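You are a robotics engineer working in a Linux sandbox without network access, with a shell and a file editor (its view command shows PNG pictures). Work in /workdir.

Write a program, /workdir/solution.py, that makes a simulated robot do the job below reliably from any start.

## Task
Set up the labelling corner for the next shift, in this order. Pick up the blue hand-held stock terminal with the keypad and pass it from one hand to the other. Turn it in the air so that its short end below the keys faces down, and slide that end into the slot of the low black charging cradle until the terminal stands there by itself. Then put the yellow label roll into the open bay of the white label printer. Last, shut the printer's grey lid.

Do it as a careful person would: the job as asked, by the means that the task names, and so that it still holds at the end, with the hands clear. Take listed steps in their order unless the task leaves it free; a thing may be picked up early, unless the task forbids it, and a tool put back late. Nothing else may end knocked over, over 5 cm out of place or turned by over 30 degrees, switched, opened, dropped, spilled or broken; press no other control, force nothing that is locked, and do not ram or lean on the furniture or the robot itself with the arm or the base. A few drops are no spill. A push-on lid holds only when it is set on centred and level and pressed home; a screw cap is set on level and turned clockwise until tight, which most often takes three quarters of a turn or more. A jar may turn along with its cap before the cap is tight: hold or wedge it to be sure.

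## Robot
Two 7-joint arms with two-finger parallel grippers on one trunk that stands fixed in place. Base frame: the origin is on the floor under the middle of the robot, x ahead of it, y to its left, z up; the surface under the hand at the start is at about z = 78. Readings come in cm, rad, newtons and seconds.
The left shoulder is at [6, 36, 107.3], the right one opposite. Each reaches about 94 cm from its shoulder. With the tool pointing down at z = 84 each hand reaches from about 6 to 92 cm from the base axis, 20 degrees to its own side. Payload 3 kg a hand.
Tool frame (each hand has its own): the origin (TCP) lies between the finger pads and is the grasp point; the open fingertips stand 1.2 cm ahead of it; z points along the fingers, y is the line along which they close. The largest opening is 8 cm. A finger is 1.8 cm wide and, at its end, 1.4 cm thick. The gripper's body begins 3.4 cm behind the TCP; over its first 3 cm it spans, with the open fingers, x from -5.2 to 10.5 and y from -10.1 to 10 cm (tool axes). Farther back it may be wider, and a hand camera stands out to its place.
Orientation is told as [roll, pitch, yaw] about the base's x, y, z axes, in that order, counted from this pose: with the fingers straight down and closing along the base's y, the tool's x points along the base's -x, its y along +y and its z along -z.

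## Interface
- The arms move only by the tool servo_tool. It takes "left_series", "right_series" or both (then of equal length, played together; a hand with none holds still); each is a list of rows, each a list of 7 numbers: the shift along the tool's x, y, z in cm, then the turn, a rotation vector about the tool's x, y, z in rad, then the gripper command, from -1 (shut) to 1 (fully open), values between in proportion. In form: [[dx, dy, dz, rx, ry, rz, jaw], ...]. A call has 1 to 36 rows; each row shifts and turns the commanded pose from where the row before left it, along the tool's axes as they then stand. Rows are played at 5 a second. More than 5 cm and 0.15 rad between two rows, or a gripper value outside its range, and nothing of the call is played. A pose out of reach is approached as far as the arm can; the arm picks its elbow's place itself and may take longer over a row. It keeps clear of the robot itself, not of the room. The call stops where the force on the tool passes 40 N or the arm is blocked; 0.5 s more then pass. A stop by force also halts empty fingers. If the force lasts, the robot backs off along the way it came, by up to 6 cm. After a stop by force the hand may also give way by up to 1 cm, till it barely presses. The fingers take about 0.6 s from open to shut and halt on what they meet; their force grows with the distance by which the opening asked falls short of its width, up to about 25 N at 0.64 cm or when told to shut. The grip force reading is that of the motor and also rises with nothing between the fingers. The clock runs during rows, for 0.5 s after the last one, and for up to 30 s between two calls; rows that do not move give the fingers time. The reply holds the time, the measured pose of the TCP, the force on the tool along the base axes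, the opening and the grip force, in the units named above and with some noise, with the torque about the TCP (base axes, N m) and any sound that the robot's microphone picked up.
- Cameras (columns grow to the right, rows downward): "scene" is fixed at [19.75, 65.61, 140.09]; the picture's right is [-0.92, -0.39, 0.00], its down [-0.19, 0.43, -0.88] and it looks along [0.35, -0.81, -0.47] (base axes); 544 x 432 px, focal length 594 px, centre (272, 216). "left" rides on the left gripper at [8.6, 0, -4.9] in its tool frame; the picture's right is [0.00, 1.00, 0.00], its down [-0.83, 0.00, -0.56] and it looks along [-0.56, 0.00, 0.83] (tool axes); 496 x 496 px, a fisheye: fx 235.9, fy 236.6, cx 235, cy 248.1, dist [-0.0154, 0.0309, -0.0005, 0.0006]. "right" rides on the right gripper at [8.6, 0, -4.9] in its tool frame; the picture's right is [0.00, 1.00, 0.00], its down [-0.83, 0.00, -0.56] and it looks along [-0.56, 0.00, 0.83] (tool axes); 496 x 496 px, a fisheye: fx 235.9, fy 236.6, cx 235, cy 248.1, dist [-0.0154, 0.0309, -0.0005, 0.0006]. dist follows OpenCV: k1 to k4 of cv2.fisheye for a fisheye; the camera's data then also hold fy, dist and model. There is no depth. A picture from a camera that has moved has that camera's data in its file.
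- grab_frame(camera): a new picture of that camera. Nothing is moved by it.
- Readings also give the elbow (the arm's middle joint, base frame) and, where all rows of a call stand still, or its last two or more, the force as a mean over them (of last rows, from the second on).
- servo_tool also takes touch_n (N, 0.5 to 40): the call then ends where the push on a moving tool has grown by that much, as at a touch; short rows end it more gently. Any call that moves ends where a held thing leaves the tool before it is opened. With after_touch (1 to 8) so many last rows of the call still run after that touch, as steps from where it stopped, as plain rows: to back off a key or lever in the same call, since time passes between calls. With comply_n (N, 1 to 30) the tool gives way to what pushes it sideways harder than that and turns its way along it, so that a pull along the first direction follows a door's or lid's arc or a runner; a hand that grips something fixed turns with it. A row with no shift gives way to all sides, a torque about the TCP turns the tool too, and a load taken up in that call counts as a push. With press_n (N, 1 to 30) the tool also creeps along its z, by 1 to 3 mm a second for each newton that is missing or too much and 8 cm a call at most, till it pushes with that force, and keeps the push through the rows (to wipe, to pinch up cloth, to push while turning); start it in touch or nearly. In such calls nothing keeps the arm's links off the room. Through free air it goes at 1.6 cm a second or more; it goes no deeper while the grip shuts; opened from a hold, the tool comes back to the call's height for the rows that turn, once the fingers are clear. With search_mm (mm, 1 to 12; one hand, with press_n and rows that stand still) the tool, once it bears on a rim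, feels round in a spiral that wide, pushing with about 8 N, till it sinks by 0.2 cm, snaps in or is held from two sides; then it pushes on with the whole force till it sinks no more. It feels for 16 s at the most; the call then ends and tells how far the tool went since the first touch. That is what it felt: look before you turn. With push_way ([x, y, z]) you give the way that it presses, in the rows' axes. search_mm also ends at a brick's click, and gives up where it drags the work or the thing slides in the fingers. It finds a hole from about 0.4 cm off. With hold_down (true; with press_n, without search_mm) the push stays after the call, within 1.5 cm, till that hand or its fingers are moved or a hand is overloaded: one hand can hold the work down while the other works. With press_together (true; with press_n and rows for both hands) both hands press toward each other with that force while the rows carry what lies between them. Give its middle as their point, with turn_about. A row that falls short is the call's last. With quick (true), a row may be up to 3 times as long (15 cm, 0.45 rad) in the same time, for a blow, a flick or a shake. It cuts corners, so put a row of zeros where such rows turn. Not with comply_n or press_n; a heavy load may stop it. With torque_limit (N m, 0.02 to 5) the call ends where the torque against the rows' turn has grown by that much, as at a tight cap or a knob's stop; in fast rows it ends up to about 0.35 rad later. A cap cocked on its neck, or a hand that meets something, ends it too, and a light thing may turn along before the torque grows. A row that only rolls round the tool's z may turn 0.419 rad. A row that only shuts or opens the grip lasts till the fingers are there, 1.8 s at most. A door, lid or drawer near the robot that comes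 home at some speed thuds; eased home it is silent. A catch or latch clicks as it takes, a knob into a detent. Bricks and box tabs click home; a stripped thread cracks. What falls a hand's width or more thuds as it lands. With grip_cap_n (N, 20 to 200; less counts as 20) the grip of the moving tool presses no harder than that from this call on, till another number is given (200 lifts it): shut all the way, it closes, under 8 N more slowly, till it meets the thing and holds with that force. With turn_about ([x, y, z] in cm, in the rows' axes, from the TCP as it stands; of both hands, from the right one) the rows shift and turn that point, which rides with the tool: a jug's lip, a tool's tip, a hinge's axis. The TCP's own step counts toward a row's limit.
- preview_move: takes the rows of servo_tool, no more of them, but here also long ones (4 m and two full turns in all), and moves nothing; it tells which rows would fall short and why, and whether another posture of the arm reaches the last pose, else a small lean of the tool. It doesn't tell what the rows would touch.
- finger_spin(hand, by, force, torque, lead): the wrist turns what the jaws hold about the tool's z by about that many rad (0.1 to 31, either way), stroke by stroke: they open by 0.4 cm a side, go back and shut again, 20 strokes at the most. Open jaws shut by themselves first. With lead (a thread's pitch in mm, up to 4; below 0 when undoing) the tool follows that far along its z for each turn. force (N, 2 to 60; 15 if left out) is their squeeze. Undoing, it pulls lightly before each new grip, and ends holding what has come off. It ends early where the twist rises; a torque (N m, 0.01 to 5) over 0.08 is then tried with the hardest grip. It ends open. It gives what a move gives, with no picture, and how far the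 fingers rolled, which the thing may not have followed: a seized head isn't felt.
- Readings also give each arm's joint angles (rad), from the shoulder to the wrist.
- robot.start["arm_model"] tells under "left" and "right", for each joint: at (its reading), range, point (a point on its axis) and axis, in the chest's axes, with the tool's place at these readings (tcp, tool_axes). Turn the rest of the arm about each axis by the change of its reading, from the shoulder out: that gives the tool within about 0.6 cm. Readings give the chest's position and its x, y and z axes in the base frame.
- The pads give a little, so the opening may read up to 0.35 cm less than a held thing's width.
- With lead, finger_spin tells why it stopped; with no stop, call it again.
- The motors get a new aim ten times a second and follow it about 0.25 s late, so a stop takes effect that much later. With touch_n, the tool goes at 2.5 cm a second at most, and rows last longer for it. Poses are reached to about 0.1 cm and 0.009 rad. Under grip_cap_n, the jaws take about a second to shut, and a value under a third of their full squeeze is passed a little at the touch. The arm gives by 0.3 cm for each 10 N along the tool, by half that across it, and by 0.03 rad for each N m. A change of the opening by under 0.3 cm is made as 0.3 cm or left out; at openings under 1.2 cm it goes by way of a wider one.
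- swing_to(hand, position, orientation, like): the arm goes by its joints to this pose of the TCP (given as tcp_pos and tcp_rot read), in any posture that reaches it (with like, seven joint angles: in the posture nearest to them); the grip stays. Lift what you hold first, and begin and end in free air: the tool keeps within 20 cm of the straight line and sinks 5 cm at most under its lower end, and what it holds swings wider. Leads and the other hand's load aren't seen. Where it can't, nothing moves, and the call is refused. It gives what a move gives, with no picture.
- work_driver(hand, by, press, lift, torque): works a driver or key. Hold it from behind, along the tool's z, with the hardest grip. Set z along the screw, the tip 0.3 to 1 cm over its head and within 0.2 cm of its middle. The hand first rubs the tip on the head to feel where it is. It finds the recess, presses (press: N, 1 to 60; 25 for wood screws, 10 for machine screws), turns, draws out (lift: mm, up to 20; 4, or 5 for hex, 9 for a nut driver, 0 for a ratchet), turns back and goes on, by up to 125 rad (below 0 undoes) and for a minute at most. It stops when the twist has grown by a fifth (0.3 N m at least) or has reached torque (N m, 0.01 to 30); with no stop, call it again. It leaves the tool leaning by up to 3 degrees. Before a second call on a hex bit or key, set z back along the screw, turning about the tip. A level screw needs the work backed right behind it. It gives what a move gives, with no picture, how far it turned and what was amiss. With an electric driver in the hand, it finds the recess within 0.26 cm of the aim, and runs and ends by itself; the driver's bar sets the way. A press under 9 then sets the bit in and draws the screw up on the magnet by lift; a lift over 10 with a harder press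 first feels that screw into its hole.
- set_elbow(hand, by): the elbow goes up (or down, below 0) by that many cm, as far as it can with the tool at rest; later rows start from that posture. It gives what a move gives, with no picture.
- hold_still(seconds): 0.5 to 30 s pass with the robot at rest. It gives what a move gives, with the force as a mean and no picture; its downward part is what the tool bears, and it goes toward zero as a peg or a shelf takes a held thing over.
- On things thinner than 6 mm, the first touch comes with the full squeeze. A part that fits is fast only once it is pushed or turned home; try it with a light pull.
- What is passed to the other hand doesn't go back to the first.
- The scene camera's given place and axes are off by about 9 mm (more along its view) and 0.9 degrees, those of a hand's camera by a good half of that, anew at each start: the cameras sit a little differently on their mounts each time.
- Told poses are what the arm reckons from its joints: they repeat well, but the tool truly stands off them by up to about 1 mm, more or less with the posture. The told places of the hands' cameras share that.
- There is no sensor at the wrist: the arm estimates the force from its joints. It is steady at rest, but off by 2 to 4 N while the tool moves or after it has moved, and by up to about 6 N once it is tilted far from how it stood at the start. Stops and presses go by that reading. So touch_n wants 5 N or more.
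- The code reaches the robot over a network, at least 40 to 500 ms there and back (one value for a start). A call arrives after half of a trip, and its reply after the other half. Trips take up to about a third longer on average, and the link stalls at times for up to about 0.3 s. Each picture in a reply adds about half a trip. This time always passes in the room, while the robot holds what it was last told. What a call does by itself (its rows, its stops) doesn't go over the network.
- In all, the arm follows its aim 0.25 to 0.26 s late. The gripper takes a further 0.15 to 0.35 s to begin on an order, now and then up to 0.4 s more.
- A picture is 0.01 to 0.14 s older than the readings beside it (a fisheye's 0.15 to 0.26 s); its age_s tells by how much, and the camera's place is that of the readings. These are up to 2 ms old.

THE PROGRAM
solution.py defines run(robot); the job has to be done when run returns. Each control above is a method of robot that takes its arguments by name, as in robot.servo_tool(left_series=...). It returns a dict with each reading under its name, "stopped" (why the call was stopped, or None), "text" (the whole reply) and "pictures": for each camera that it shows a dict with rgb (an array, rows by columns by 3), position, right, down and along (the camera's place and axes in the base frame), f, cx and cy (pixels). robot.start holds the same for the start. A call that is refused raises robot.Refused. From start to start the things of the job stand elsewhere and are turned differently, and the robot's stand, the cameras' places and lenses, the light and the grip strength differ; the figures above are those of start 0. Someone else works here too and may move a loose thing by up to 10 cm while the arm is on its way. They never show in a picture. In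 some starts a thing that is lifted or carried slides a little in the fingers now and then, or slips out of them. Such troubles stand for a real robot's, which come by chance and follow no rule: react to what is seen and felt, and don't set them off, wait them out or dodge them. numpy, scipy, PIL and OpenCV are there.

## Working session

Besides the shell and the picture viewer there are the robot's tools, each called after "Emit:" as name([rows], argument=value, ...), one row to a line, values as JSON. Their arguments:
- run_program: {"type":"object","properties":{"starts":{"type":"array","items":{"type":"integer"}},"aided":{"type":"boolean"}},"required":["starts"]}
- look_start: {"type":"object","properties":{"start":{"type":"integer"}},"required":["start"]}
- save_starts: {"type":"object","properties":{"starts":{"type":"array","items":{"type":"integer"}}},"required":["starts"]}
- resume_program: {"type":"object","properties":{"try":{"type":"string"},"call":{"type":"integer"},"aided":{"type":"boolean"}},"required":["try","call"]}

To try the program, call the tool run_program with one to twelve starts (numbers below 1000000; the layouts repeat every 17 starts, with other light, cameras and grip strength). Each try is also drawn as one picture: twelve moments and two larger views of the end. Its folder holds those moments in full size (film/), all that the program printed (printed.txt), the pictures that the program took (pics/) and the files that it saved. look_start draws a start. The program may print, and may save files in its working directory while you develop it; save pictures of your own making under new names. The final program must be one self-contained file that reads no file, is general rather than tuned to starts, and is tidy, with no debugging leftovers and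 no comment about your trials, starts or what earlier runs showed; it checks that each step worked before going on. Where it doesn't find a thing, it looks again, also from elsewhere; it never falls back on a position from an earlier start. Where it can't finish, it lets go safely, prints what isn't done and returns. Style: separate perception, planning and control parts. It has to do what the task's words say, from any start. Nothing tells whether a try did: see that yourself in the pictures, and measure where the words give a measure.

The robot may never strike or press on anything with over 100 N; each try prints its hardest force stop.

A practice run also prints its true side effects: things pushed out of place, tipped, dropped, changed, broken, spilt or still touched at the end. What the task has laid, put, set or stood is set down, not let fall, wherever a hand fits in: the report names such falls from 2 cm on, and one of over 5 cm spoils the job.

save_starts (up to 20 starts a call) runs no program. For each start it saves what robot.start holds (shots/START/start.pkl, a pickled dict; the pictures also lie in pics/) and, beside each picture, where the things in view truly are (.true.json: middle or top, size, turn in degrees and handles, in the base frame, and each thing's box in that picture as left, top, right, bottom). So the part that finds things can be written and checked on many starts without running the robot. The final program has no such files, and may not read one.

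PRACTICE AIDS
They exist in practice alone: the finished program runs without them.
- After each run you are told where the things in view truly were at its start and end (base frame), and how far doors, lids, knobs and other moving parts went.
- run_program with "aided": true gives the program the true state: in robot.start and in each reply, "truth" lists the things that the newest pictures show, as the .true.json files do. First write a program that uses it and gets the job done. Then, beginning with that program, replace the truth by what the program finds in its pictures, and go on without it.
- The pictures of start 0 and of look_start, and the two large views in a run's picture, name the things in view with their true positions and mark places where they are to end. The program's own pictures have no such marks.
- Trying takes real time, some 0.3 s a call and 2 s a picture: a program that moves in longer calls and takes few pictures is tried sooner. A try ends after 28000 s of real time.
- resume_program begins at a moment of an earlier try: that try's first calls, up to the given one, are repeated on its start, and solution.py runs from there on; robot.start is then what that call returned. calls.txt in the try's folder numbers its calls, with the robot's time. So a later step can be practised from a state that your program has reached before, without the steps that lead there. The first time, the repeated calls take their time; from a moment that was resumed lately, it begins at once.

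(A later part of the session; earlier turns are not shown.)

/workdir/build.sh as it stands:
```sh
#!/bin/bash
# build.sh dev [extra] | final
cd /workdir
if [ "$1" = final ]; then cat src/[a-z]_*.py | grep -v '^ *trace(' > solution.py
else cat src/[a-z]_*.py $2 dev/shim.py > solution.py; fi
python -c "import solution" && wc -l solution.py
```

```bash
cd /workdir; cat src/f_plan.py
```

```text
# ======================================================================================
# Planning
# ======================================================================================

MARGIN = 2.5
# The tool's turn about the vertical, from the arm's heading, in the middle of the wrist's range.
WRIST_MIDDLE = {"left": -np.pi / 4, "right": np.pi / 4}


def station(position, yaw=0.0, pitch=0.0, roll=0.0):
    return Pose(position, tool_axes(*np.radians([yaw, pitch, roll])))


# Poses high over the counter from which a hand's camera overlooks it, and where a hand waits.
LOOKOUTS = {
    "left": [station((52, 24, 108), -15, -8), station((62, 22, 104), -70, 5), station((58, 9, 104), 0, 10, -20),
             station((42, 12, 106), 0, 20), station((48, 0, 106), -30, 10)],
    "right": [station((44, -20, 108), 0, 22), station((57, -24, 106), 0, -3), station((52, -14, 104), 60, 15),
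              station((57, -2, 104), -25, 5), station((38, 2, 104), 20, 15), station((38, -32, 106), 0, 10)]}
FIRST_LOOKS = {"left": 3, "right": 4}
PARKING = {"left": station((44, 42, 112), -20), "right": station((40, -43, 112), 20)}

# A way to take a thing: the tool's pose in the thing's frame, the thing's width between the
# fingers, and how much less it is liked than the best one.
Grip = namedtuple("Grip", "tool width dislike")
Docking = namedtuple("Docking", "upright far low before over seated")


def cheapest_first(options):
    """From pairs of a cost and an option, the options in the order of their costs."""
    return [option for _, option in sorted(options, key=lambda pair: pair[0])]


def box_points(low, high, gap=1.7):
    ticks = [np.linspace(a, b, int(np.ceil(abs(b - a) / gap)) + 1) for a, b in zip(low, high)]
    return np.stack(np.meshgrid(*ticks), -1).reshape(-1, 3)


def hand_points(opening, load=None, held=None):
    """Points all over a hand and what it holds, in the tool's frame."""
    parts = [box_points((-3.2, -10.2, -9.0), (3.2, 10.2, -3.4)), box_points((-5.2, -2.5, -9.0), (10.5, 2.5, -3.4)),
             box_points((-6.0, -6.0, -24.0), (6.0, 6.0, -12.0), 3.0)]
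    for side in (-1, 1):
        parts += [box_points((-0.9, side * opening / 2, -1.0), (0.9, side * (opening / 2 + 1.4), FINGERTIP)),
                  box_points((-1.0, side * opening / 2, -3.4), (1.0, side * (opening / 2 + 2.6), -2.0))]
    if load:
        parts.append(held @ body_points(load))
    return np.concatenate(parts)


def body_points(shape):
    half = TERMINAL_HALF if shape is TERMINAL else np.array([2.7, 2.7, ROLL_HALF])
    return box_points(-half, half)


def between(start, end, step, swing):
    """Poses from start (left out) to end, at most `step` cm and `swing` rad apart."""
    rotvec = rotvec_of(end.R @ start.R.T)
    count = max(1, int(np.ceil(max(np.linalg.norm(end.p - start.p) / step, np.linalg.norm(rotvec) / swing))))
    return [Pose(start.p + part * (end.p - start.p), turn(part * rotvec) @ start.R)
            for part in np.arange(1, count + 1) / count]


def crowding(world, poses, points, without=()):
    """0 where the points keep their margin from everything at all these poses, else more."""
    cloud = np.concatenate([pose @ points for pose in poses])
    into_counter = max(0.0, COUNTER_Z + 0.15 - cloud[:, 2].min())
    return (np.clip(MARGIN - world.gaps(cloud, without), 0.0, None) ** 2).sum() + 100 * into_counter


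def remoteness(x, y):
    """The cost of working away from the spot before the robot where both hands are at ease."""
    return 0.04 * np.hypot(x - 42.0, y)


def arm_span(side, pose):
    """How far the wrist is from the shoulder with the tool at this pose."""
    way = pose @ [0.0, 0.0, -WRIST_BEHIND] - SHOULDERS[side]
    along = way @ pose.R[:, 2]
    return np.hypot(along, np.linalg.norm(way - along * pose.R[:, 2]) - WRIST_BESIDE)


def within_reach(side, pose):
    """The pose, shifted level if it would leave the arm all but stretched or folded."""
    span = arm_span(side, pose)
    lack = np.clip(span, ARM_FOLDED + 3.0, ARM_STRETCHED - 1.0) - span
    return pose.shifted(1.15 * lack * unit((pose.p - SHOULDERS[side]) * [1, 1, 0]))


def easiest_yaw(side, pose):
    return heading(pose.p - SHOULDERS[side]) + WRIST_MIDDLE[side]


def wrist_yaw(side, pose):
    """The tool's turn about the vertical, counted so that it doesn't jump within the wrist's range."""
    _, _, sine, cosine = Rotation.from_matrix(pose.R @ TOOL_DOWN).as_quat()
    return wrapped(2 * np.arctan2(sine, cosine), easiest_yaw(side, pose) - np.pi)


def arm_strain(side, pose):
    """0 where the arm is at ease; from 1 on it would be stretched, folded or wrung too far."""
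    span, twist = arm_span(side, pose), abs(wrist_yaw(side, pose) - easiest_yaw(side, pose))
    return max(0.0, 1 - (ARM_STRETCHED - span) / 1.5, 1 - (span - ARM_FOLDED) / 4.0, (twist - 1.9) / 0.7)


def turning_stops(side, start, end):
    """The stops on the way to `end` that keep a wide turn within the wrist's range."""
    swing = wrist_yaw(side, end) - wrist_yaw(side, start)
    count = int(np.ceil(abs(swing) / 1.9))
    parts = np.arange(1, count) / count
    return [Pose(start.p + part * (end.p - start.p), turn(part * swing * Z) @ start.R) for part in parts] + [end]


def clear_way(world, side, start, end, points):
    """Stops that lead from start to end, rising as little as keeps the hand off everything.

    On a way towards the robot, the hand may first draw straight back from between things.
    """
    nearer = start.p[0] - end.p[0]
    ways = []
    for rise, back in product((0.0, 2.0, 4.0, 7.0, 10.0, 14.0, 19.0, 25.0), (0.0, nearer) if nearer > 8 else (0.0,)):
        height = min(start.p[2], end.p[2]) + rise
        first, last = (within_reach(side, pose.at_height(height)) if height > pose.p[2] else pose
                       for pose in (start, end))
        stops = [first, within_reach(side, first.shifted(-back * X))] if back else [first]
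        stops += turning_stops(side, stops[-1], last)
        crossing = [pose for a, b in zip(stops, stops[1:]) for pose in between(a, b, 2.5, 0.2)]
        cost = crowding(world, crossing, points)
        ways.append((cost + 0.08 * rise + 0.01 * back, stops + [end]))
        if cost == 0:
            break
    return cheapest_first(ways)[0]


def lookouts_over(point):
    x, y = np.clip(point[:2], (36, -30), (66, 22))
    return [station((x - 2, y - 4, COUNTER_Z + 25), 10, 6), station((x + 2, y + 4, COUNTER_Z + 25), -10, 6)]


def lookout_at_end(world, side, camera):
    """Puts a hand's camera a little way out from that end of the terminal which shows best."""
    found = []
    for way in (world.poses[TERMINAL], world.poses[TERMINAL].flipped(Z)):
        x, y, _ = way @ [-TERMINAL_HALF[0] - 12.0, 0.0, 0.0]
        lookout = within_reach(side, station((max(x + 7.5, 28.0), y, COUNTER_Z + 23), 0, 10))
        found.append((-world.plainness_of_foot(way, (lookout @ camera).p), lookout))
    return cheapest_first(found)[0]


def drawn_back(tool, distance):
    """The tool's pose moved back along its fingers."""
    return tool.shifted(-distance * tool.R[:, 2])


def backed_off(tool, distance):
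    """The tool's pose raised as steeply as it can be without sweeping the fingers sideways."""
    closing = tool.R[:, 1]
    return tool.shifted(distance * unit(Z - closing[2] * closing))


def terminal_grips(places, leans, camera_sides=(-X,)):
    """Grips from every side of the terminal, in its frame; those on its faces keep off the keys."""
    grips = []
    for up, camera_side, rise in product((Z, -Z, Y, -Y), camera_sides, (0.0, 0.2, 0.5)):
        width, top = (2 * TERMINAL_HALF[1], 0.5) if up[2] else (2 * TERMINAL_HALF[2], 1.8)
        axes = np.column_stack([camera_side, np.cross(camera_side, up), -up])
        for (i, along), (j, lean) in product(enumerate(places), enumerate(leans)):
            if up[2] or not KEYPAD[0] < along < KEYPAD[1]:
                tool = Pose(along * X + (top + rise) * up, axes @ turn(np.radians(lean) * Y))
                grips.append(Grip(tool, width, 0.3 * (i + j) + 2 * rise))
    return grips


def leaves_screen_end_free(tool, to_spare=0.0):
    """Whether a hand at this pose in the terminal's frame leaves room for the other one."""
    points = tool @ hand_points(FULL_OPENING)
    foremost = points[np.linalg.norm(points[:, 1:], axis=1) < 13.0, 0].max()
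    return tool.p[0] < -0.5 - 0.5 * to_spare and foremost < 8.3 - to_spare


# The first hand leaves the screen end free, the second one takes that end and so leaves the foot free.
PASSING_GRIPS = [grip for grip in terminal_grips((-1.2, -2.5, -4.0, -5.8), (0, 12, 20))
                 if leaves_screen_end_free(grip.tool, 1.3)]
TAKING_GRIPS = [Grip(Pose((TERMINAL_HALF[0] - 2.6) * X, np.column_stack([side * Y, -side * Z, -X])),
                     2 * TERMINAL_HALF[2], 1.0 - side) for side in (1, -1)]
DOCKING_GRIPS = terminal_grips((4.6, 5.5), (38, 30, 20, 55, 70)) + TAKING_GRIPS
ANY_GRIPS = terminal_grips((0.0, 2.5, -2.5, 4.6, -4.6, 6.0, -6.0), (0, 20, 38, -12), (-X, X))
# Shut fingertips just over the screen, or over the back behind it.
FINGER_RESTS = [Grip(Pose(R=face) @ Pose([4.4, 0.0, TERMINAL_HALF[2] + FINGERTIP + 0.5], tool_axes(yaw)), 0.0, 0.0)
                for face, yaw in product((np.eye(3), turn(np.pi * X)), ALL_YAWS[::2])]


def roll_grips(pose, liked_yaw):
    """Shallow grips, because the fingers reach only a little way into the bay.

    Close to the shoulder the hand has to lean outwards.
    """
    core = pose.R[:, 2] * np.sign(pose.R[2, 2] or 1.0)
    if core[2] > 0.7:
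        up = core
        ways = [(yaw, 0.6, 0.8 * abs(wrapped(yaw - liked_yaw))) for yaw in ALL_YAWS]
    else:
        up = unit(Z - core[2] * core)
        ways = [(heading(core) + quarters * np.pi / 2, depth, dislike)
                for quarters, depth, dislike in ((1, 0.9, 0), (3, 0.9, 0), (0, 2.3, 3), (2, 2.3, 3))]
    grips = []
    for (yaw, depth, dislike), lean in product(ways, (0.0, 0.17, 0.26, 0.35)):
        tool = Pose(pose.p + (ROLL_HALF - depth) * up, tipping(Z, up) @ tool_axes(yaw, lean))
        grips.append(Grip(pose.inverse() @ tool, 2 * ROLL_RADIUS, dislike + 10 * lean))
    return grips


def ranked_grips(world, side, shape, grips):
    """The grips that the hand has room and reach for, the roomiest and best liked first."""
    points = hand_points(FULL_OPENING)
    found = []
    for grip in grips:
        tool = world.poses[shape] @ grip.tool
        if tool.R[2, 2] > -0.3 or abs(tool.R[2, 1]) > 0.75:
            continue
        descent = [backed_off(tool, distance) for distance in (0, 3, 6, 10)]
        strain = max(arm_strain(side, pose) for pose in descent)
        if strain < 1 and world.has_room(np.concatenate([pose @ points for pose in descent])):
            found.append((grip.dislike + 3 * strain + crowding(world, descent, points, [shape]), grip))
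    return cheapest_first(found)


def way_into_the_open(world, rest):
    """The shift along the counter that takes the terminal, and the hand on it, farthest from other things."""
    pose = world.poses[TERMINAL].shifted(0.5 * Z)
    points = np.concatenate([body_points(TERMINAL), rest.tool @ hand_points(0.0)])
    found = []
    for yaw in ALL_YAWS[::2]:
        path = between(pose, pose.shifted(turn(yaw * Z) @ (7.0 * X)), 2.0, 1.0)
        cost = sum(crowding(world, [step], points, [TERMINAL]) for step in path)
        found.append((cost + 5 * remoteness(*path[-1].p[:2]), path[-1].p - pose.p))
    return cheapest_first(found)[0]


def meetings(world, held):
    """Where to pass the terminal, low over bare counter: its pose and the left hand's grip, the best first."""
    if not leaves_screen_end_free(held.inverse()):
        return []
    giver_points, taker_points = hand_points(FULL_OPENING, TERMINAL, held), hand_points(FULL_OPENING)
    found = []
    for x, y, height, quarters, grip in product((42, 38, 46, 34), (0, 4, -4, 8, -8), (11, 16), range(4), TAKING_GRIPS):
        axes = turn(np.radians(25) * X) @ turn(np.pi / 2 * Z) @ turn(quarters * np.pi / 2 * X)
        terminal = Pose((x, y, COUNTER_Z + height), axes)
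        giver, taker = terminal @ held.inverse(), terminal @ grip.tool
        strain = max(arm_strain("right", giver), arm_strain("left", taker))
        if giver.R[2, 2] > -0.3 or strain >= 1:
            continue
        below = Pose((x, y, COUNTER_Z + 2), turn(np.pi / 2 * Z))
        cost = (crowding(world, [giver], giver_points) + crowding(world, [taker, drawn_back(taker, 7.0)], taker_points)
                + 0.3 * crowding(world, [below], body_points(TERMINAL)))
        found.append((cost + grip.dislike + 3 * strain + remoteness(x, y) + 0.2 * height, (terminal, grip)))
    return cheapest_first(found)


def docking_stops(world, seat, held):
    """The tool's poses on the terminal's way into the slot.

    It is turned upright well away from the counter's end, and then stays low as long as it can.
    """
    cradle = world.poses[CRADLE]
    seated, ahead = cradle @ seat @ held.inverse(), cradle.R[:, 0]
    over = seated.shifted((SLOT_MOUTH - SLOT_FLOOR + 1.0) * Z)
    far = seated.shifted(1.8 * Z - 22 * ahead)
    inner = far.shifted(-6 * ahead - 9 * Y)
    roomy = crowding(world, between(far, inner, 4.0, 1.0), hand_points(FULL_OPENING, TERMINAL, held), [TERMINAL]) < 2.0
    return Docking(upright=inner if roomy else far, far=far, low=seated.shifted(1.8 * Z - 9.5 * ahead),
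                   before=over.shifted(1.2 * Z - 4.5 * ahead), over=over, seated=seated)


def room_to_dock(world, seat, held):
    """Whether the hand stays above the terminal, and off everything else, as it lets go."""
    seated = docking_stops(world, seat, held).seated
    at_ease = seated.R[2, 2] < -0.2 and arm_strain("left", seated) < 1
    return at_ease and world.has_room(seated @ hand_points(FULL_OPENING), [TERMINAL])


def watching_pose(world):
    """Where the right hand's camera sees the cradle, and the face of a terminal in it or over it."""
    return world.poses[CRADLE] @ station((-19, -12, 26), 32, -28)


def loading_stops(world, held, short_by):
    """Tool poses: low before the printer, higher there, over the bay, and with the roll on the bay's floor."""
    printer = world.poses[PRINTER]
    axes = printer.R @ TOOL_DOWN
    core = np.abs(held.R[:, 2]).clip(0, 1)
    length, _, height = ROLL_HALF * core + ROLL_RADIUS * np.sqrt(1 - core ** 2)
    middle = -min(short_by, BAY_HALF - length - 0.35)
    down = Pose(printer @ [middle, 0.0, BAY_FLOOR + height] - axes @ held.p, axes)
    over = down.shifted((BAY_RIM - BAY_FLOOR + 1.8) * Z)
    ahead = printer.R[:, 0]
    return [down.shifted(-23 * ahead + 2.5 * Z), over.shifted(-17 * ahead), over, down]


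def lid_contact(printer, angle, radius, off, across, axes):
    """The tool's pose with its fingertips `off` above the lid's outer face."""
    return Pose(lid_pose(printer, angle) @ [-radius, across, off] - FINGERTIP * axes[:, 2], axes)


def lid_strokes(printer, side):
    """Ways to hook shut fingers behind the open lid and draw it down, the plainest first."""
    own_side = 1 if side == "left" else -1
    for pitch, yaw, across in ((-25, 0, 0), (-30, 15, 2), (-38, 20, 3), (-45, 25, 3)):
        def stop(angle, off):
            part = min(1.0, angle / np.radians(70))
            axes = printer.R @ tool_axes(*np.radians([-own_side * yaw * part, pitch * part]))
            return lid_contact(printer, angle, 10.2, off, own_side * across * part, axes)
        behind = stop(LID_OPEN, 2.8)
        yield [behind.shifted(4.5 * Z), behind] + [stop(np.radians(a), 1.5) for a in (90, 70, 50, 30, 10)]


def laying_places(world, side, shape, held):
    """Poses in which a held thing can be laid on bare counter, the roomiest and handiest first."""
    flat = flattened(shape, Pose(R=TOOL_DOWN @ held.R))
    points = hand_points(FULL_OPENING, shape, held)
    surroundings = box_points((-10.0, -10.0, COUNTER_Z + 3.0), (10.0, 10.0, COUNTER_Z + 3.0))
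    found = []
    for x, y, yaw in product((42, 37, 47), (4, 0, -4, 8, -8), ALL_YAWS[::4]):
        lying = Pose((x, y, 0.0), turn(yaw * Z)) @ flat
        tool, next_grip = lying @ held.inverse(), Pose(lying.p, tool_axes(lying.yaw))
        cost = crowding(world, [tool.shifted(0.5 * Z)], points) + 0.5 * crowding(world, [Pose((x, y, 0))], surroundings)
        found.append((cost + 8 * arm_strain(side, tool) + 5 * arm_strain(side, next_grip)
                      + 0.2 * abs(wrist_yaw(side, next_grip)) + remoteness(x, y), lying))
    return cheapest_first(found)
```

```bash
cd /workdir; cat src/h_job.py
```

```text
# ======================================================================================
# Control: the job
# ======================================================================================

ATTEMPTS = 6


class Impasse(Exception):
    """The job can't be carried on."""


class Job:
    """The right hand picks things up and shuts the lid; the left one takes over and docks the terminal."""

    def __init__(self, robot):
        self.world = World()
        self.left, self.right = (Hand(robot, side, self.world.last_places) for side in HANDS)
        self.left.partner, self.right.partner = self.right, self.left
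        self.failed_grips = []
        self.passed = self.latched = False

    # ---- Getting about and looking ---------------------------------------------------

    def way(self, hand, goal):
        return clear_way(self.world, hand.side, hand.pose, goal, hand.points)

    def travel(self, hand, goal):
        hand.go(*self.way(hand, goal))

    def park(self, hand):
        if not hand.pose.near(PARKING[hand.side], 2.0, 0.2):
            self.travel(hand, PARKING[hand.side])

    def make_room_for(self, hand):
        self.park(hand.partner)

    def look_from(self, hand, pose):
        """A view from the pose, or from as near to it as the hand gets."""
        with suppress(Shortfall):
            self.travel(hand, within_reach(hand.side, pose))
        return hand.look()

    def locate(self, hand, shape):
        """Looks for a thing that is lost, first where it last was, then from one place after the other."""
        self.make_room_for(hand)
        near, views = self.world.last_places.get(shape), []
        for pose in ([] if near is None else lookouts_over(near)) + LOOKOUTS[hand.side]:
            views.append(self.look_from(hand, pose))
            if len(views) > 1 and self.world.find(shape, views[-2:]):
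                return
        raise Impasse(f"the {shape.name} isn't to be found where it can be taken or used")

    def check_load(self, hand, witness=None):
        """Looks how the held thing lies in the fingers now, and gives the views."""
        views = [hand.look()] + ([witness.look()] if witness else [])
        if witness or not hand.sees_load_edge_on:
            hand.held = pose_in_hand(hand.load, views, hand.held, self.world.solids([hand.load]))
        return views

    def survey(self):
        views = []
        for hand in (self.left, self.right):
            self.make_room_for(hand)
            hand.set_opening(FULL_OPENING)
            own = [self.look_from(hand, pose) for pose in LOOKOUTS[hand.side][:FIRST_LOOKS[hand.side]]]
            seat_camera(own)
            views += own
        for shape in self.world.take_stock(views):
            self.locate(self.left if shape is CRADLE else self.right, shape)
        self.world.map_clutter(views + [self.look_from(self.left, PARKING["left"])])

    # ---- Picking up and laying down --------------------------------------------------

    def get_ready(self, hand, shape):
        self.make_room_for(hand)
        hand.set_opening(FULL_OPENING)
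        if shape not in self.world.poses:
            self.locate(hand, shape)

    def choose_grip(self, hand, shape, grips, suits=lambda held: True):
        """The best grip within reach that suits what comes next and hasn't failed before, or None."""
        pose = self.world.poses[shape]
        untried = [grip for grip in grips
                   if not any((pose @ grip.tool).near(tool, 0.9, 0.2) for tool in self.failed_grips)]
        for grip in ranked_grips(self.world, hand.side, shape, untried)[:20]:
            tool = pose @ grip.tool
            if hand.can_reach(*self.way(hand, backed_off(tool, 10.0)), tool) and suits(grip.tool.inverse()):
                return grip
        return None

    def stays_put(self, shape, view):
        """Whether a view taken on the way to a thing shows it where the grip was planned for."""
        planned = self.world.poses[shape]
        if not self.world.find(shape, [view]):
            self.world.lose(shape)
        elif planned.near(self.world.poses[shape], 1.0, 0.12):
            return True
        print(f"The {shape.name} isn't where it was; planning anew.")
        return False

    def descend_on(self, hand, shape, grip):
        """Brings the open fingers round a thing, looking twice on the way, and tells whether they got there."""
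        self.travel(hand, backed_off(self.world.poses[shape] @ grip.tool, 10.0))
        for start, end in ((10.0, 3.5), (3.3, 0.0)):
            view = hand.look()
            if not self.stays_put(shape, view):
                return False
            if end:
                self.world.review(ROLL if shape is TERMINAL else PRINTER, view)
            tool = self.world.poses[shape] @ grip.tool
            goal = backed_off(tool, end)
            if hand.feel(backed_off(tool, start), goal) and not hand.pose.near(goal, 0.5, 0.05):
                print(f"The {hand.side} hand met something on its way to the {shape.name}.")
                self.failed_grips.append(tool)
                return False
        return True

    def pick(self, hand, shape, grip):
        """One attempt to take a resting thing and lift it clear."""
        if grip is None:
            if not self.failed_grips:
                raise Impasse(f"the {shape.name} lies where the {hand.side} hand can't take it")
            self.failed_grips.clear()
            return
        lift_end = backed_off(self.world.poses[shape] @ grip.tool, 10.0)
        if self.descend_on(hand, shape, grip):
            if hand.take(shape, grip.tool.inverse(), grip.width):
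                self.check_load(hand)
                if hand.held.near(grip.tool.inverse(), 1.0, 0.15):
                    self.world.lose(shape)
                    hand.rise(4.5)
                    return
            print(f"The {hand.side} hand got no proper hold of the {shape.name}.")
            self.failed_grips.append(hand.pose)
            hand.set_opening(FULL_OPENING)
        hand.go(lift_end, pace=STEADY)

    def lay_down(self, hand, suits=lambda lying: True):
        """Lays the held thing on bare counter, if it can be in a pose that suits what comes next."""
        shape, held = hand.load, hand.held
        places = laying_places(self.world, hand.side, shape, held)[:40]
        for lying in chain(filter(suits, places), places):
            tool = lying @ held.inverse()
            way = self.way(hand, tool.shifted(3 * Z))
            if hand.can_reach(*way, tool):
                hand.go(*way)
                hand.feel(tool.shifted(-1.0 * Z), pace=CREEP, touch=6.0)
                hand.set_opening(FULL_OPENING)
                self.world.poses[shape] = lying
                hand.rise(10.0, STEADY)
                return
        raise Impasse(f"there is no place to lay the {shape.name} down")

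    # ---- The terminal ----------------------------------------------------------------

    def tell_ends_apart(self, hand):
        """The terminal's back is plain, so its contacts have to show which end is which."""
        self.world.settle_ends(self.look_from(hand, lookout_at_end(self.world, hand.side, hand.mount.told)))

    def draw_terminal_out(self, hand):
        """Draws the terminal away from what leaves no room for a grip, and tells whether that could be tried."""
        rest = self.choose_grip(hand, TERMINAL, FINGER_RESTS)
        if rest is None:
            return False
        hand.set_opening(0.0)
        if self.descend_on(hand, TERMINAL, rest):
            shift = way_into_the_open(self.world, rest)
            self.world.lose(TERMINAL)
            hand.feel(hand.pose.shifted(-1.2 * Z), pace=CREEP, touch=6.0)
            hand.wipe(7.0, shift)
        hand.rise(10.0, STEADY)
        return True

    def hold_terminal(self, hand, grips, plan_for):
        """Gets the terminal into a grip for which there is a plan, and gives that plan.

        Where it lies badly for such a grip, it is first taken anyhow and laid in the open.
        """
        awkward = []

        def handy(lying):
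            return (not any(lying.near(pose, 3.0, 0.3) for pose in awkward)
                    and ranked_grips(self.world.supposing(TERMINAL, lying), hand.side, TERMINAL, grips))

        for _ in range(ATTEMPTS):
            if hand.load:
                plan = plan_for(hand.held)
                if plan:
                    return plan
                print("This grip on the terminal won't do; laying it down to take it anew.")
                self.lay_down(hand, handy)
            self.get_ready(hand, TERMINAL)
            rise, _, facing = self.world.poses[TERMINAL].R[2]
            if facing < 0.7 and abs(rise) < 0.7:
                self.tell_ends_apart(hand)
            grip = self.choose_grip(hand, TERMINAL, grips, plan_for)
            if grip is None:
                awkward.append(self.world.poses[TERMINAL])
                grip = self.choose_grip(hand, TERMINAL, ANY_GRIPS)
            if grip or not self.draw_terminal_out(hand):
                self.pick(hand, TERMINAL, grip)
        raise Impasse(f"the {hand.side} hand gets no proper hold of the terminal")

    def offer_terminal(self):
        """Holds the terminal out where the left hand can take it, and gives that hand's grip."""
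        giver = self.right
        for terminal, grip in self.hold_terminal(giver, PASSING_GRIPS, lambda held: meetings(self.world, held))[:20]:
            way, tool = self.way(giver, terminal @ giver.held.inverse()), terminal @ grip.tool
            if giver.can_reach(*way):
                giver.go(*way)
                if self.left.can_reach(*self.way(self.left, drawn_back(tool, 9.0)), tool):
                    return grip
        self.lay_down(giver)
        raise Setback("the hands found no place to meet")

    def pass_terminal(self):
        giver, taker = self.right, self.left
        self.make_room_for(giver)
        taker.set_opening(5.4)
        grip = self.offer_terminal()

        def short_of_grip(distance):
            return drawn_back(giver.pose @ giver.held @ grip.tool, distance)

        self.check_load(giver)
        self.travel(taker, short_of_grip(9.0))
        self.check_load(giver)
        taker.go(short_of_grip(4.6))
        self.check_load(giver)
        taker.feel(short_of_grip(4.4), short_of_grip(0.0))
        in_place = taker.pose.near(short_of_grip(0.0), 1.0, 0.1)
        if not (in_place and taker.take(TERMINAL, grip.tool.inverse(), grip.width)):
            taker.set_opening(5.4)
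            taker.go(drawn_back(taker.pose, 8.0))
            self.make_room_for(giver)
            self.lay_down(giver)
            raise Setback("the left hand missed the terminal")
        self.passed = True
        giver.set_opening(FULL_OPENING)
        giver.go(drawn_back(giver.pose, 8.0), pace=STEADY)

    def seat_within_reach(self, held):
        for seat in SEATS:
            stops = docking_stops(self.world, seat, held)
            if room_to_dock(self.world, seat, held) and self.left.can_reach(
                    *turning_stops("left", self.left.pose, stops.upright), *stops[1:]):
                return seat
        return None

    def bring_terminal_to_cradle(self):
        """Turns the terminal upright, carries it to the cradle, and gives the seat that it is meant for."""
        hand, world = self.left, self.world
        self.make_room_for(hand)
        for _ in range(ATTEMPTS):
            seat, planned = self.hold_terminal(hand, DOCKING_GRIPS, self.seat_within_reach), world.poses[CRADLE]
            stops = docking_stops(world, seat, hand.held)
            self.travel(hand, stops.upright)
            hand.go(stops.far)
            views = self.check_load(hand)
            if hand.sees_load_edge_on and not world.find(CRADLE, views):
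                world.lose(CRADLE)
                raise Setback("the cradle isn't where it was")
            if planned.near(world.poses[CRADLE], 2.0, 0.2):
                stops = docking_stops(world, seat, hand.held)
                hand.go(stops.low, stops.before)
                return seat
        raise Impasse("the left hand can't bring the terminal to the cradle")

    def slide_terminal_in(self, seat):
        hand, world, witness = self.left, self.world, None
        watch = watching_pose(world)
        if hand.sees_load_edge_on and self.right.can_reach(*self.way(self.right, watch)):
            witness = self.right
            self.travel(witness, watch)

        def stops_after_a_look():
            views = self.check_load(hand, witness)
            in_front = placed(TERMINAL, hand.pose @ hand.held)
            if witness and not any(world.accept(world.refit(CRADLE, some, in_front), 1.0)
                                   for some in (views, views[:1], views[1:])):
                raise Setback("the cradle isn't where it was")
            return docking_stops(world, seat, hand.held)

        for attempt in range(4):
            *_, before, over, _ = stops_after_a_look()
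            hand.feel(before, over.shifted(0.2 * (before.p - over.p)))
            *_, before, over, seated = stops_after_a_look()
            hand.feel(hand.pose.at_height(max(hand.pose.p[2], over.p[2])), over, seated.shifted(-0.8 * Z), pace=GENTLE)
            if attempt > 0 and not hand.pose.near(seated, 0.6, 0.1):
                hand.press(10.0, search_mm=6.0, push_way=[float(part) for part in -Z @ hand.pose.R])
            self.check_load(hand, witness)
            if (hand.pose @ hand.held).near(world.poses[CRADLE] @ seat, 0.7, 0.12):
                return
            print("The terminal didn't go down into the slot; lining it up again.")
            hand.go(hand.pose.at_height(before.p[2]), before, pace=SLOW)
        raise Impasse("the terminal doesn't go into the slot")

    def dock_terminal(self):
        hand = self.left
        if CRADLE not in self.world.poses:
            self.locate(self.right, CRADLE)
        if not self.passed:
            self.pass_terminal()
        elif not hand.load and self.world.near_cradle(TERMINAL) and self.docked():
            return
        self.slide_terminal_in(self.bring_terminal_to_cradle())
        hand.set_opening(min(hand.opening + 2.8, FULL_OPENING))
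        hand.go(drawn_back(hand.pose, 6.0), pace=SLOW)
        hand.rise(4.0)
        if not self.docked():
            raise Setback("the terminal doesn't stand in the cradle")

    def docked(self):
        """Looks whether the terminal stands in the cradle, if need be from a second place."""
        if self.right.pose.near(watching_pose(self.world), 3.0, 0.2):
            if self.world.terminal_is_docked([self.right.look()]):
                return True
        self.make_room_for(self.left)
        for pose in (self.world.poses[CRADLE] @ station((-16, 0, 28), 0, -17), LOOKOUTS["left"][0]):
            view = self.look_from(self.left, pose)
            if self.world.terminal_is_docked([view]):
                return True
            self.world.find(CRADLE, [view])
        return False

    # ---- The roll and the lid --------------------------------------------------------

    def hold_roll(self):
        """Gives the hand that holds the roll: the right one, unless only the left one can take it."""
        for _ in range(ATTEMPTS):
            for hand in (self.right, self.left):
                if hand.load:
                    return hand
            self.get_ready(self.right, ROLL)
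            grips = roll_grips(self.world.poses[ROLL], self.world.poses[PRINTER].yaw)
            for hand in (self.right, self.left):
                grip = self.choose_grip(hand, ROLL, grips)
                if grip:
                    self.get_ready(hand, ROLL)
                    break
            self.pick(hand, ROLL, grip)
        raise Impasse("neither hand gets a proper hold of the roll")

    def lower_roll(self, hand):
        world = self.world
        for short_by in (0.5, 1.1):
            low, before, over, bottom = loading_stops(world, hand.held, short_by)
            if hand.can_reach(*turning_stops(hand.side, hand.pose, before), over, bottom):
                break
        self.travel(hand, low if hand.pose.p[2] < before.p[2] - 1.0 else before)
        hand.go(before, over)
        world.find(PRINTER, self.check_load(hand))
        _, before, over, bottom = loading_stops(world, hand.held, short_by)
        hand.go(over)
        rim = world.poses[PRINTER].p[2] + BAY_RIM
        hand.feel(bottom.at_height(rim + 1.0))
        hand.feel(bottom.shifted(-0.3 * Z), pace=CREEP, touch=6.0)
        if hand.pose.p[2] > rim - 0.3:
            hand.go(over, pace=SLOW)
            hand.go(before)
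            raise Setback("the roll didn't go down into the bay")
        hand.rise(0.4, CREEP)
        hand.set_opening(hand.opening + 0.4)
        hand.go(hand.pose.at_height(over.p[2]), pace=SLOW)

    def loaded(self):
        self.make_room_for(self.right)
        printer = self.world.poses[PRINTER]
        return any(self.world.roll_is_in_bay([self.look_from(self.right, printer @ pose)])
                   for pose in (station((0, 0, 19)), station((-1, 0, 26), 0, -12)))

    def load_roll(self):
        lost = ROLL not in self.world.poses and not (self.right.load or self.left.load)
        if lost and self.world.over_printer(self.world.last_places[ROLL]) and self.loaded():
            return
        self.lower_roll(self.hold_roll())
        if not self.loaded():
            raise Setback("the roll isn't in the bay")

    def shut_lid(self):
        hand, printer = self.right, self.world.poses[PRINTER]
        hand.set_opening(0.0)
        for stroke in lid_strokes(printer, hand.side):
            if hand.can_reach(*self.way(hand, stroke[0]), *stroke[1:]):
                break
        else:
            raise Impasse("the lid is out of reach")
        self.travel(hand, stroke[0])
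        hand.feel(stroke[1])
        hand.heard_click = self.latched
        hand.feel(*stroke[2:], touch=20.0)
        axes = printer.R @ TOOL_DOWN
        hand.go(lid_contact(printer, 0.15, 10.6, 1.2, 0.0, axes), pace=SLOW)
        hand.feel(lid_contact(printer, 0.0, 10.6, -0.6, 0.0, axes), pace=CREEP)
        for force in (14.0, 22.0, 30.0):
            if not hand.heard_click:
                hand.press(force)
        if not hand.heard_click:
            hand.feel(hand.pose.shifted(-1.5 * Z), pace=CREEP, touch=None)
        self.latched = hand.heard_click
        hand.rise(6.0, SLOW)
        hand.set_opening(FULL_OPENING)
        view = self.look_from(hand, printer @ station((-12, 0, 24), 0, -6))
        if not (self.world.lid_looks_shut(view) and self.latched):
            raise Setback("the lid hasn't latched")
        self.world.lid_angle = 0.0

    # ---- Seeing it through -----------------------------------------------------------

    def persist(self, step):
        """Repeats a step after setbacks; a slip is no sign of a bad plan, so it counts for less."""
        patience = ATTEMPTS
        while True:
            try:
                return step()
            except Setback as setback:
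                patience -= 0.25 if isinstance(setback, Slip) else 1.0
                if patience <= 0:
                    raise Impasse(str(setback)) from None
                print(f"Setback: {setback}; trying again.")
                self.withdraw()
                self.untangle()

    def withdraw(self):
        """Takes the empty hands out of the way of whatever has come down."""
        for hand in (self.right, self.left):
            if hand.load:
                continue
            with suppress(Setback):
                if hand.pose.p[2] < COUNTER_Z + 24:
                    hand.go(drawn_back(hand.pose, 4.0), pace=STEADY)
                hand.go(within_reach(hand.side, hand.pose.at_height(max(hand.pose.p[2], COUNTER_Z + 31))))
                if hand.can_reach(*self.way(hand, PARKING[hand.side])):
                    self.park(hand)

    def untangle(self):
        for hand in (self.right, self.left):
            free = not hand.load and hand.pose.p[2] > COUNTER_Z + 26
            if free and (hand.tangled or not hand.pose.near(PARKING[hand.side], 2.0, 0.2)):
                with suppress(Setback):
                    hand.unwind(PARKING[hand.side])

    def leave_safely(self):
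        """Lays whatever is still held on bare counter, or else on what is below it, and takes the hands away."""
        for hand in (self.left, self.right):
            if hand.load:
                self.withdraw()
                with suppress(Setback, Impasse):
                    self.lay_down(hand)
            if hand.load:
                with suppress(Setback):
                    hand.feel(hand.pose.at_height(COUNTER_Z + FINGERTIP), touch=6.0)
                    hand.set_opening(FULL_OPENING)
        self.withdraw()


def run(robot):
    job = Job(robot)
    steps = [("looking over the counter", job.survey), ("docking the terminal", job.dock_terminal),
             ("loading the roll", job.load_roll), ("shutting the lid", job.shut_lid)]
    try:
        while steps:
            job.persist(steps[0][1])
            steps.pop(0)
        print("Done: the terminal stands in its cradle, the roll is in the printer and the lid is shut.")
    except Impasse as impasse:
        print(f"Stopped because {impasse}. Not done: {', '.join(name for name, _ in steps)}.")
    finally:
        job.leave_safely()
```

```bash
cd /workdir; cat src/g_hand.py src/e_world.py; cat /tmp/roomy.py; cat dev/x_slips.py
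```

```text
# ======================================================================================
# Control: one hand
# ======================================================================================

# The longest shift and turn of a row.
BRISK, STEADY, SLOW, GENTLE, CREEP = (3.5, 0.13), (2.2, 0.1), (0.8, 0.06), (0.5, 0.04), (0.25, 0.03)
MOST_ROWS = 36
LIGHT_TOUCH = 8.0


class Setback(Exception):
    """Something went wrong that another attempt may mend."""


class Slip(Setback):
    """A thing has left the fingers."""


class Shortfall(Setback):
    """An arm couldn't reach as far as it was told to."""


class Hand:
    """Moves one arm, takes its pictures and keeps track of what it holds."""

    def __init__(self, robot, side, last_places):
        self.robot, self.side, self.reply, self.last_places = robot, side, robot.start, last_places
        self.mount = Mount(robot.start["pictures"][side], self.pose)
        self.asked_opening = FULL_OPENING
        self.partner = self.load = self.held = self.load_width = None
        self.heard_click = False
        self.easy_posture = list(robot.start[f"{side}_joint angles"])

    @property
    def pose(self):
        roll, pitch, yaw = self.reply[f"{self.side}_tcp_rot"]
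        return Pose(self.reply[f"{self.side}_tcp_pos"], tool_axes(yaw, pitch, roll))

    @property
    def opening(self):
        return self.reply[f"{self.side}_grip_width"]

    @property
    def points(self):
        return hand_points(self.opening, self.load, self.held)

    @property
    def tangled(self):
        return np.abs(np.subtract(self.reply[f"{self.side}_joint angles"], self.easy_posture)).max() > 1.2

    @property
    def sees_load_edge_on(self):
        return self.load is TERMINAL and abs(self.held.R[1, 2]) > 0.7

    def _rows(self, poses):
        jaw = 2 * self.asked_opening / FULL_OPENING - 1
        return [[*map(float, a.twist_to(b)), float(jaw)] for a, b in zip([self.pose] + poses, poses)]

    def _note(self, reply):
        """Takes in a reply, which tells of both hands."""
        self.reply = self.partner.reply = reply
        self.heard_click |= "click" in str(reply.get("heard"))
        for hand in (self, self.partner):
            if hand.load:
                self.last_places[hand.load] = hand.pose.p
                if hand.opening < hand.load_width - 0.8:
                    lost, hand.load = hand.load, None
                    raise Slip(f"the {lost.name} slipped out of the {hand.side} hand")

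    def _play(self, poses, **options):
        """Plays one call and tells whether it ran to its end."""
        try:
            reply = self.robot.servo_tool(**{f"{self.side}_series": self._rows(poses)}, **options)
        except self.robot.Refused as refusal:
            raise Setback(f"a move of the {self.side} hand was refused ({refusal})") from None
        trace("play", self.side, len(poses), poses[-1], options, reply)
        self._note(reply)
        return not reply["stopped"]

    def can_reach(self, *stops):
        poses = [pose for a, b in zip([self.pose, *stops], stops) for pose in between(a, b, 25.0, 1.0)]
        try:
            reply = self.robot.preview_move(**{f"{self.side}_series": self._rows(poses)})
        except self.robot.Refused:
            return False
        trace("preview", self.side, stops[-1], reply["text"])
        return "fall short" not in reply["text"]

    def feel(self, *stops, pace=SLOW, touch=LIGHT_TOUCH):
        """Moves through the stops until something is touched, and tells whether it was."""
        poses = [pose for a, b in zip([self.pose, *stops], stops) if not a.near(b, 0.03, 0.003)
                 for pose in between(a, b, *pace)]
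        options = {"touch_n": touch} if touch else {}
        for first in range(0, len(poses), MOST_ROWS):
            if not self.pose.near(poses[first], pace[0] + 1.2, pace[1] + 0.018):
                poses.insert(first, between(self.pose, poses[first], *pace)[0])
            if not self._play(poses[first:first + MOST_ROWS], **options):
                return True
            if not self.pose.near(poses[first:first + MOST_ROWS][-1], 2.0, 0.15):
                raise Shortfall(f"the {self.side} hand fell short of where it should go")
        return False

    def go(self, *stops, pace=None):
        """Moves through free air to the last stop."""
        pace = pace or (STEADY if self.load else BRISK)
        stopped = self.feel(*stops, pace=pace, touch=None)
        if not stopped and self.pose.near(stops[-1], 2.0, 0.15) and not self.pose.near(stops[-1], 0.2, 0.015):
            stopped = self.feel(stops[-1], pace=pace, touch=None)
        if stopped:
            raise Setback(f"the {self.side} hand was stopped on its way")
        if not self.pose.near(stops[-1], 1.0, 0.06):
            raise Shortfall(f"the {self.side} hand didn't get where it should")

    def unwind(self, goal):
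        """Swings the arm to the goal by its joints, into a posture like the one that it began with."""
        orientation = Rotation.from_matrix(goal.R @ TOOL_DOWN).as_euler("xyz")
        with suppress(self.robot.Refused):
            self._note(self.robot.swing_to(hand=self.side, position=goal.p.tolist(),
                                           orientation=orientation.tolist(), like=self.easy_posture))
            trace("swing", self.side, self.pose, np.array(self.reply[f"{self.side}_joint angles"]))

    def rise(self, by, pace=None):
        self.go(self.pose.shifted(by * Z), pace=pace)

    def press(self, force, **options):
        self._play([self.pose] * 6, press_n=force, **options)

    def wipe(self, force, shift):
        self._play([self.pose] * 3 + between(self.pose, self.pose.shifted(shift), *GENTLE), press_n=force)

    def set_opening(self, opening):
        """Opens or shuts the fingers; a stop halts them, so the order may have to be given again."""
        self.load, self.asked_opening = None, opening
        for _ in range(3):
            if abs(self.opening - opening) < 0.1 or self._play([self.pose] * 4):
                return

    def take(self, shape, held, width):
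        """Shuts the fingers, the last bit from close by, and tells whether they hold something of that width."""
        self.set_opening(width + 0.4)
        self.set_opening(0.0)
        if abs(self.opening - width) > 0.45 or self.reply[f"{self.side}_grasp_force"] < 8.0:
            return False
        self.load, self.held, self.load_width = shape, held, self.opening
        return True

    def look(self, pause=0.5):
        self._note(self.robot.hold_still(seconds=pause))
        picture = self.robot.grab_frame(camera=self.side)["pictures"][self.side]
        return View(picture, self.mount, self.pose, self.opening)


# ======================================================================================
# Perception: what is known of the counter
# ======================================================================================

ROOM_ORIGIN = np.array([10.0, -55.0, COUNTER_Z])
ROOM_CELLS = (86, 95, 34)
TALLEST_CLUTTER = 22
# The cradle stands at the counter's left end, this far from the edge.
CRADLE_TO_EDGE = 8.0


class World:
    """The poses of the job's things that stand free, and the room that other things leave."""

    def __init__(self):
        self.poses, self.last_places = {}, {}
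        self.lid_angle = LID_OPEN
        self.room = np.full(ROOM_CELLS, 99.0)

    def lose(self, shape):
        """The thing no longer stands where it did."""
        self.last_places[shape] = self.poses.pop(shape).p

    def supposing(self, shape, pose):
        """The world as it would be with the thing at this pose."""
        world = copy(self)
        world.poses = {**self.poses, shape: pose}
        return world

    def bodies(self, without=()):
        """The solids of every known thing, by thing."""
        poses = dict(self.poses)
        if PRINTER in poses:
            poses[LID] = lid_pose(poses[PRINTER], self.lid_angle)
        return [placed(shape, pose) for shape, pose in poses.items() if shape not in without]

    def solids(self, without=()):
        return [solid for body in self.bodies(without) for solid in body]

    def guess(self, shape, pose, views, hiders=()):
        return Guess(shape, pose, views, Z, ON_COUNTER, self.solids([shape]) + list(hiders))

    def in_sight(self, shape, view):
        edges = visible_edges(shape, self.poses[shape], view, self.solids([shape]))
        return len(edges.index) > FEWEST_EDGES

    def region(self, guess=None):
        """The cells of the map that are free of clutter, and not too far from an earlier guess."""
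        cells = plane(1.0)
        near = np.linalg.norm((cells - guess.pose.p)[..., :2], axis=-1) < FARTHEST_MOVE if guess else True
        return near & (self.room_at(cells) > -2.0)

    def refit(self, shape, views, hiders=()):
        return reconsidered(self.guess(shape, self.poses[shape], views, hiders).fitted())

    def accept(self, guess, least):
        """Takes the guess for true if it has at least this part of the support that is beyond doubt."""
        support = guess.support()
        trace("accept?", guess.shape.name, len(guess.views), support, guess.pose)
        if support > least * SURE[guess.shape]:
            self.poses[guess.shape] = guess.pose
        return support > least * SURE[guess.shape]

    def find(self, shape, views):
        """Looks for a known thing at and near its last place, and for any other everywhere."""
        stayed = self.refit(shape, views) if shape in self.poses else None
        if stayed and self.accept(stayed, 1.0):
            return True
        for level in (0.0, TRAY_TOP, BAY_RIM) if shape in (TERMINAL, ROLL) else (0.0,):
            guess = search(shape, views, self.solids([shape]), self.region(stayed), level)
            if guess and (level == 0.0 or self.over_printer(guess.pose.p)):
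                if not stayed or guess.support() > stayed.support() + 0.12:
                    return self.accept(guess, LIKELY)
        return bool(stayed) and self.accept(stayed, LIKELY)

    def review(self, shape, view):
        """Takes note if a thing that shows in passing has been moved."""
        before = self.poses.get(shape)
        if before and self.in_sight(shape, view) and self.find(shape, [view]):
            if np.linalg.norm(self.poses[shape].p - before.p) < 2.5:
                self.poses[shape] = before

    def near_cradle(self, shape):
        """Whether the thing was at the cradle when it was last seen or held."""
        place = self.poses[shape].p if shape in self.poses else self.last_places[shape]
        return np.linalg.norm((place - self.poses[CRADLE].p)[:2]) < 12.0

    def over_printer(self, point):
        if PRINTER not in self.poses:
            return False
        x, y, _ = self.poses[PRINTER].inverse() @ point
        return -17 < x < 6 and abs(y) < 6.5

    def calibrate(self, views):
        """Fits the cameras' mounts and the known things together."""
        if self.poses:
            guesses = [self.guess(shape, pose, views) for shape, pose in self.poses.items()]
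            fit(guesses, (0.8, 0.5, 0.3, 0.3, 0.2), list(dict.fromkeys(view.mount for view in views)))
            self.poses = {guess.shape: guess.pose for guess in guesses}
            trace("calibrated", *[(guess.shape.name, guess.support(), guess.pose) for guess in guesses])

    def take_stock(self, views):
        """Calibrates on the things that show plainly, then looks for all of them; gives those not found."""
        for shape in THINGS:
            guess = search(shape, views, self.solids([shape]), self.region(), flat_only=True)
            if guess:
                self.poses[shape] = guess.pose
        self.calibrate(views)
        missing = [shape for shape in THINGS if not self.find(shape, views)]
        self.poses = {shape: pose for shape, pose in self.poses.items() if shape not in missing}
        self.calibrate(views)
        return missing

    def map_clutter(self, views):
        """Whatever keeps the bare counter out of sight, and isn't known, counts as an obstacle.

        The drop beyond the counter's end counts as a low kerb, so that things are kept off it.
        """
        cells = ROOM_ORIGIN + np.moveaxis(np.indices(ROOM_CELLS[:2] + (TALLEST_CLUTTER,)), 0, -1)
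        free, looked_at = np.zeros(cells.shape[:3], bool), np.zeros(cells.shape[:2], bool)
        for view in views:
            bare, shown = (part.reshape(free.shape) for part in view.at(cells.reshape(len(cells), -1, 3), view.bare))
            free |= shown & (bare > 0.5)
            sight = cells[:, :, 0].reshape(-1, 3) - view.pose.p
            behind_known = ray_hits(self.solids(), view.pose.p, sight, 0.0, 1.0, 1.5).reshape(looked_at.shape)
            looked_at |= shown[..., 0] & ~behind_known
        past_front_edge = np.cumsum(free[..., 0], axis=0) > 0
        heights = np.cumprod(~free, axis=2).sum(2) * ndimage.binary_opening(
            looked_at & past_front_edge & ~free[..., 0], np.ones((2, 2)))
        heights[cells[:, :, 0, 1] >= min(self.poses[CRADLE].p[1] + CRADLE_TO_EDGE, cells[0, -1, 0, 1])] = 2
        taken = np.arange(ROOM_CELLS[2]) < heights[..., None]
        self.room = ndimage.distance_transform_edt(~taken) - ndimage.distance_transform_edt(taken) - 0.5
        trace("clutter", heights)

    def room_at(self, points):
        return ndimage.map_coordinates(self.room, np.moveaxis(points - ROOM_ORIGIN, -1, 0), order=1, mode="nearest")

    def gaps(self, points, without=()):
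        """How near the points come to the clutter and to each known thing."""
        gaps = [self.room_at(points).min()]
        for body in self.bodies(without):
            beyond = np.array([np.abs(solid.pose.inverse() @ points) - solid.half for solid in body])
            gaps.append((np.linalg.norm(beyond.clip(0), axis=-1) + beyond.max(-1).clip(None, 0)).min())
        return np.array(gaps)

    def has_room(self, points, without=()):
        """Whether the points touch neither the counter nor a known thing."""
        return points[:, 2].min() > COUNTER_Z + 0.05 and (self.gaps(points, without)[1:] > 0.1).all()

    def plainness_of_foot(self, terminal, eye):
        """How squarely the terminal's foot would face a camera at `eye`; -1 where it is hidden."""
        sight = terminal @ (-TERMINAL_HALF[0] * X) - eye
        hidden = ray_hits(self.solids([TERMINAL]), eye, sight[None], 0.0, 1.0, 0.3)[0]
        return -1.0 if hidden else unit(sight) @ terminal.R[:, 0]

    def settle_ends(self, view):
        """The view shows one end of the terminal: it is the foot if it has the contacts, else the other is."""
        pose = self.poses[TERMINAL]
        near = pose if (pose.p - view.pose.p) @ pose.R[:, 0] > 0 else pose.flipped(Z)
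        contrast, best = max(((brass_at_foot(way, view), way) for way in (near, near.flipped(X))),
                             key=lambda pair: pair[0])
        self.poses[TERMINAL] = best if contrast > 0.3 else near.flipped(Z)

    def terminal_is_docked(self, views):
        cradle = self.poses[CRADLE]
        for seat in SEATS:
            guess = Guess(TERMINAL, cradle @ seat, views, Z, SEATED, self.solids([TERMINAL])).fitted()
            trace("docked?", guess.support(), (cradle @ seat).twist_to(guess.pose))
            if guess.support() > 0.8 * SURE[TERMINAL] and guess.pose.near(cradle @ seat, 1.0, 0.15):
                self.poses[TERMINAL] = guess.pose
                return True
        return False

    def roll_is_in_bay(self, views):
        printer = self.poses[PRINTER]
        starts = [Pose([x, y, BAY_FLOOR], turn(yaw * Z)) @ rest.pose for rest in RESTS[ROLL]
                  for yaw in rest.yaws[::4] for x, y in ((0, 0), (1, 1), (1, -1), (-1, 1), (-1, -1))]
        for start in starts:
            guess = self.guess(ROLL, printer @ start, views).fitted()
            inside = np.abs(printer.inverse() @ guess.pose.p)[:2].max() < 2.2
            trace("in bay?", guess.support(), printer.inverse() @ guess.pose)
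            if inside and guess.support() > 0.8 * SURE[ROLL]:
                self.poses[ROLL] = guess.pose
                return True
        return False

    def lid_looks_shut(self, view):
        """Whether the dark lid hides the bay, which is otherwise as pale as the printer's front."""
        def brightness(x0, x1):
            spots = np.insert(block(x0, x1, -5.5, 5.5), 2, HINGE[2], axis=1)
            values, shown = view.at(self.poses[PRINTER] @ spots[None])
            return values[shown, GREY]

        bay, front = brightness(-4.5, 4.0), brightness(-10.5, -7.0)
        trace("lid", np.percentile(bay, 80) / np.median(front))
        return len(bay) > 0 and len(front) > 0 and np.percentile(bay, 80) < 0.65 * np.median(front)


exec(open('/workdir/dev/runs.py').read())
W=pickle.load(open('/tmp/worlds.pkl','rb'))
for k in range(17):
    w=World(); names={s.name:s for s in THINGS}
    w.poses={names[n]:Pose(*p) for n,p in W[k][0].items()}; w.room=W[k][1]
    w.lose(TERMINAL); res=[]
    for g in DOCKING_GRIPS:
        held=g.tool.inverse()
        for s in SEATS:
            if room_to_dock(w,s,held):
                st=docking_stops(w,s,held); res.append(not st.upright.near(st.far,1,1))
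    out=[]
    for g,start in ((TAKING_GRIPS[0],None),(DOCKING_GRIPS[0],(42,4)),(DOCKING_GRIPS[2],(42,4)),(DOCKING_GRIPS[0],(61,15)),(DOCKING_GRIPS[2],(61,15))):
        held=g.tool.inverse(); off=w.poses[CRADLE].p-[75,15,78]
        if start is None:
            t,g=meetings(w,PASSING_GRIPS[0].tool.inverse())[0]; held=g.tool.inverse(); s0=t@g.tool
        else: s0=(Pose([*start,79.2]+off)@g.tool).shifted(4.5*Z)
        st=docking_stops(w,SEATS[0],held); pts=hand_points(g.width,TERMINAL,held)
        way=clear_way(w,'left',s0,st.upright,pts)
        path=[p for a,b in zip([s0]+way,way) for p in between(a,b,1,.05)]
        feet=[(p@held@body_points(TERMINAL))[:,2].min()-78 for p in path]
        out.append('%d z%.0f foot %.1f-%.1f'%(not st.upright.near(st.far,1,1),max(p.p[2] for p in way),min(feet),max(feet)))
    print(k,'inner %.2f'%np.mean(res),' | '.join(out))

import random as _random
_R = _random.SystemRandom(); _LEFT = {'terminal': 3, 'label roll': 1}
_play = Hand._play
def _play2(self, poses, **options):
    if self.load and not options and len(poses) > 4 and _LEFT[self.load.name] and not self.partner.load and _R.random() < 0.55:
        _LEFT[self.load.name] -= 1
        k = _R.randrange(1, len(poses) - 1)
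        rows = self._rows(poses[:k + 2])
        for row in rows[k:]: row[6] = min(1.0, 2 * (self.load_width + 1.5) / 8 - 1)
        rows += [[0] * 6 + [rows[-1][6]]] * 2
        self.robot.servo_tool(**{f"{self.side}_series": rows[:36]})
        reply = self.robot.servo_tool(**{f"{self.side}_series": [[0] * 6 + [-1]] * 5})
        trace('INJECT', self.side, self.load.name, poses[k])
        self._note(reply)
        return False
    return _play(self, poses, **options)
Hand._play = _play2
def print(*a):
    trace('PRINT', *a)
    if 'Done' in a[0] or 'Stopped' in a[0]: _b.print(*a)
```

```bash
cd /workdir; ./build.sh dev; cp -r src /tmp/src_v26a
```

```text
1967 solution.py
```

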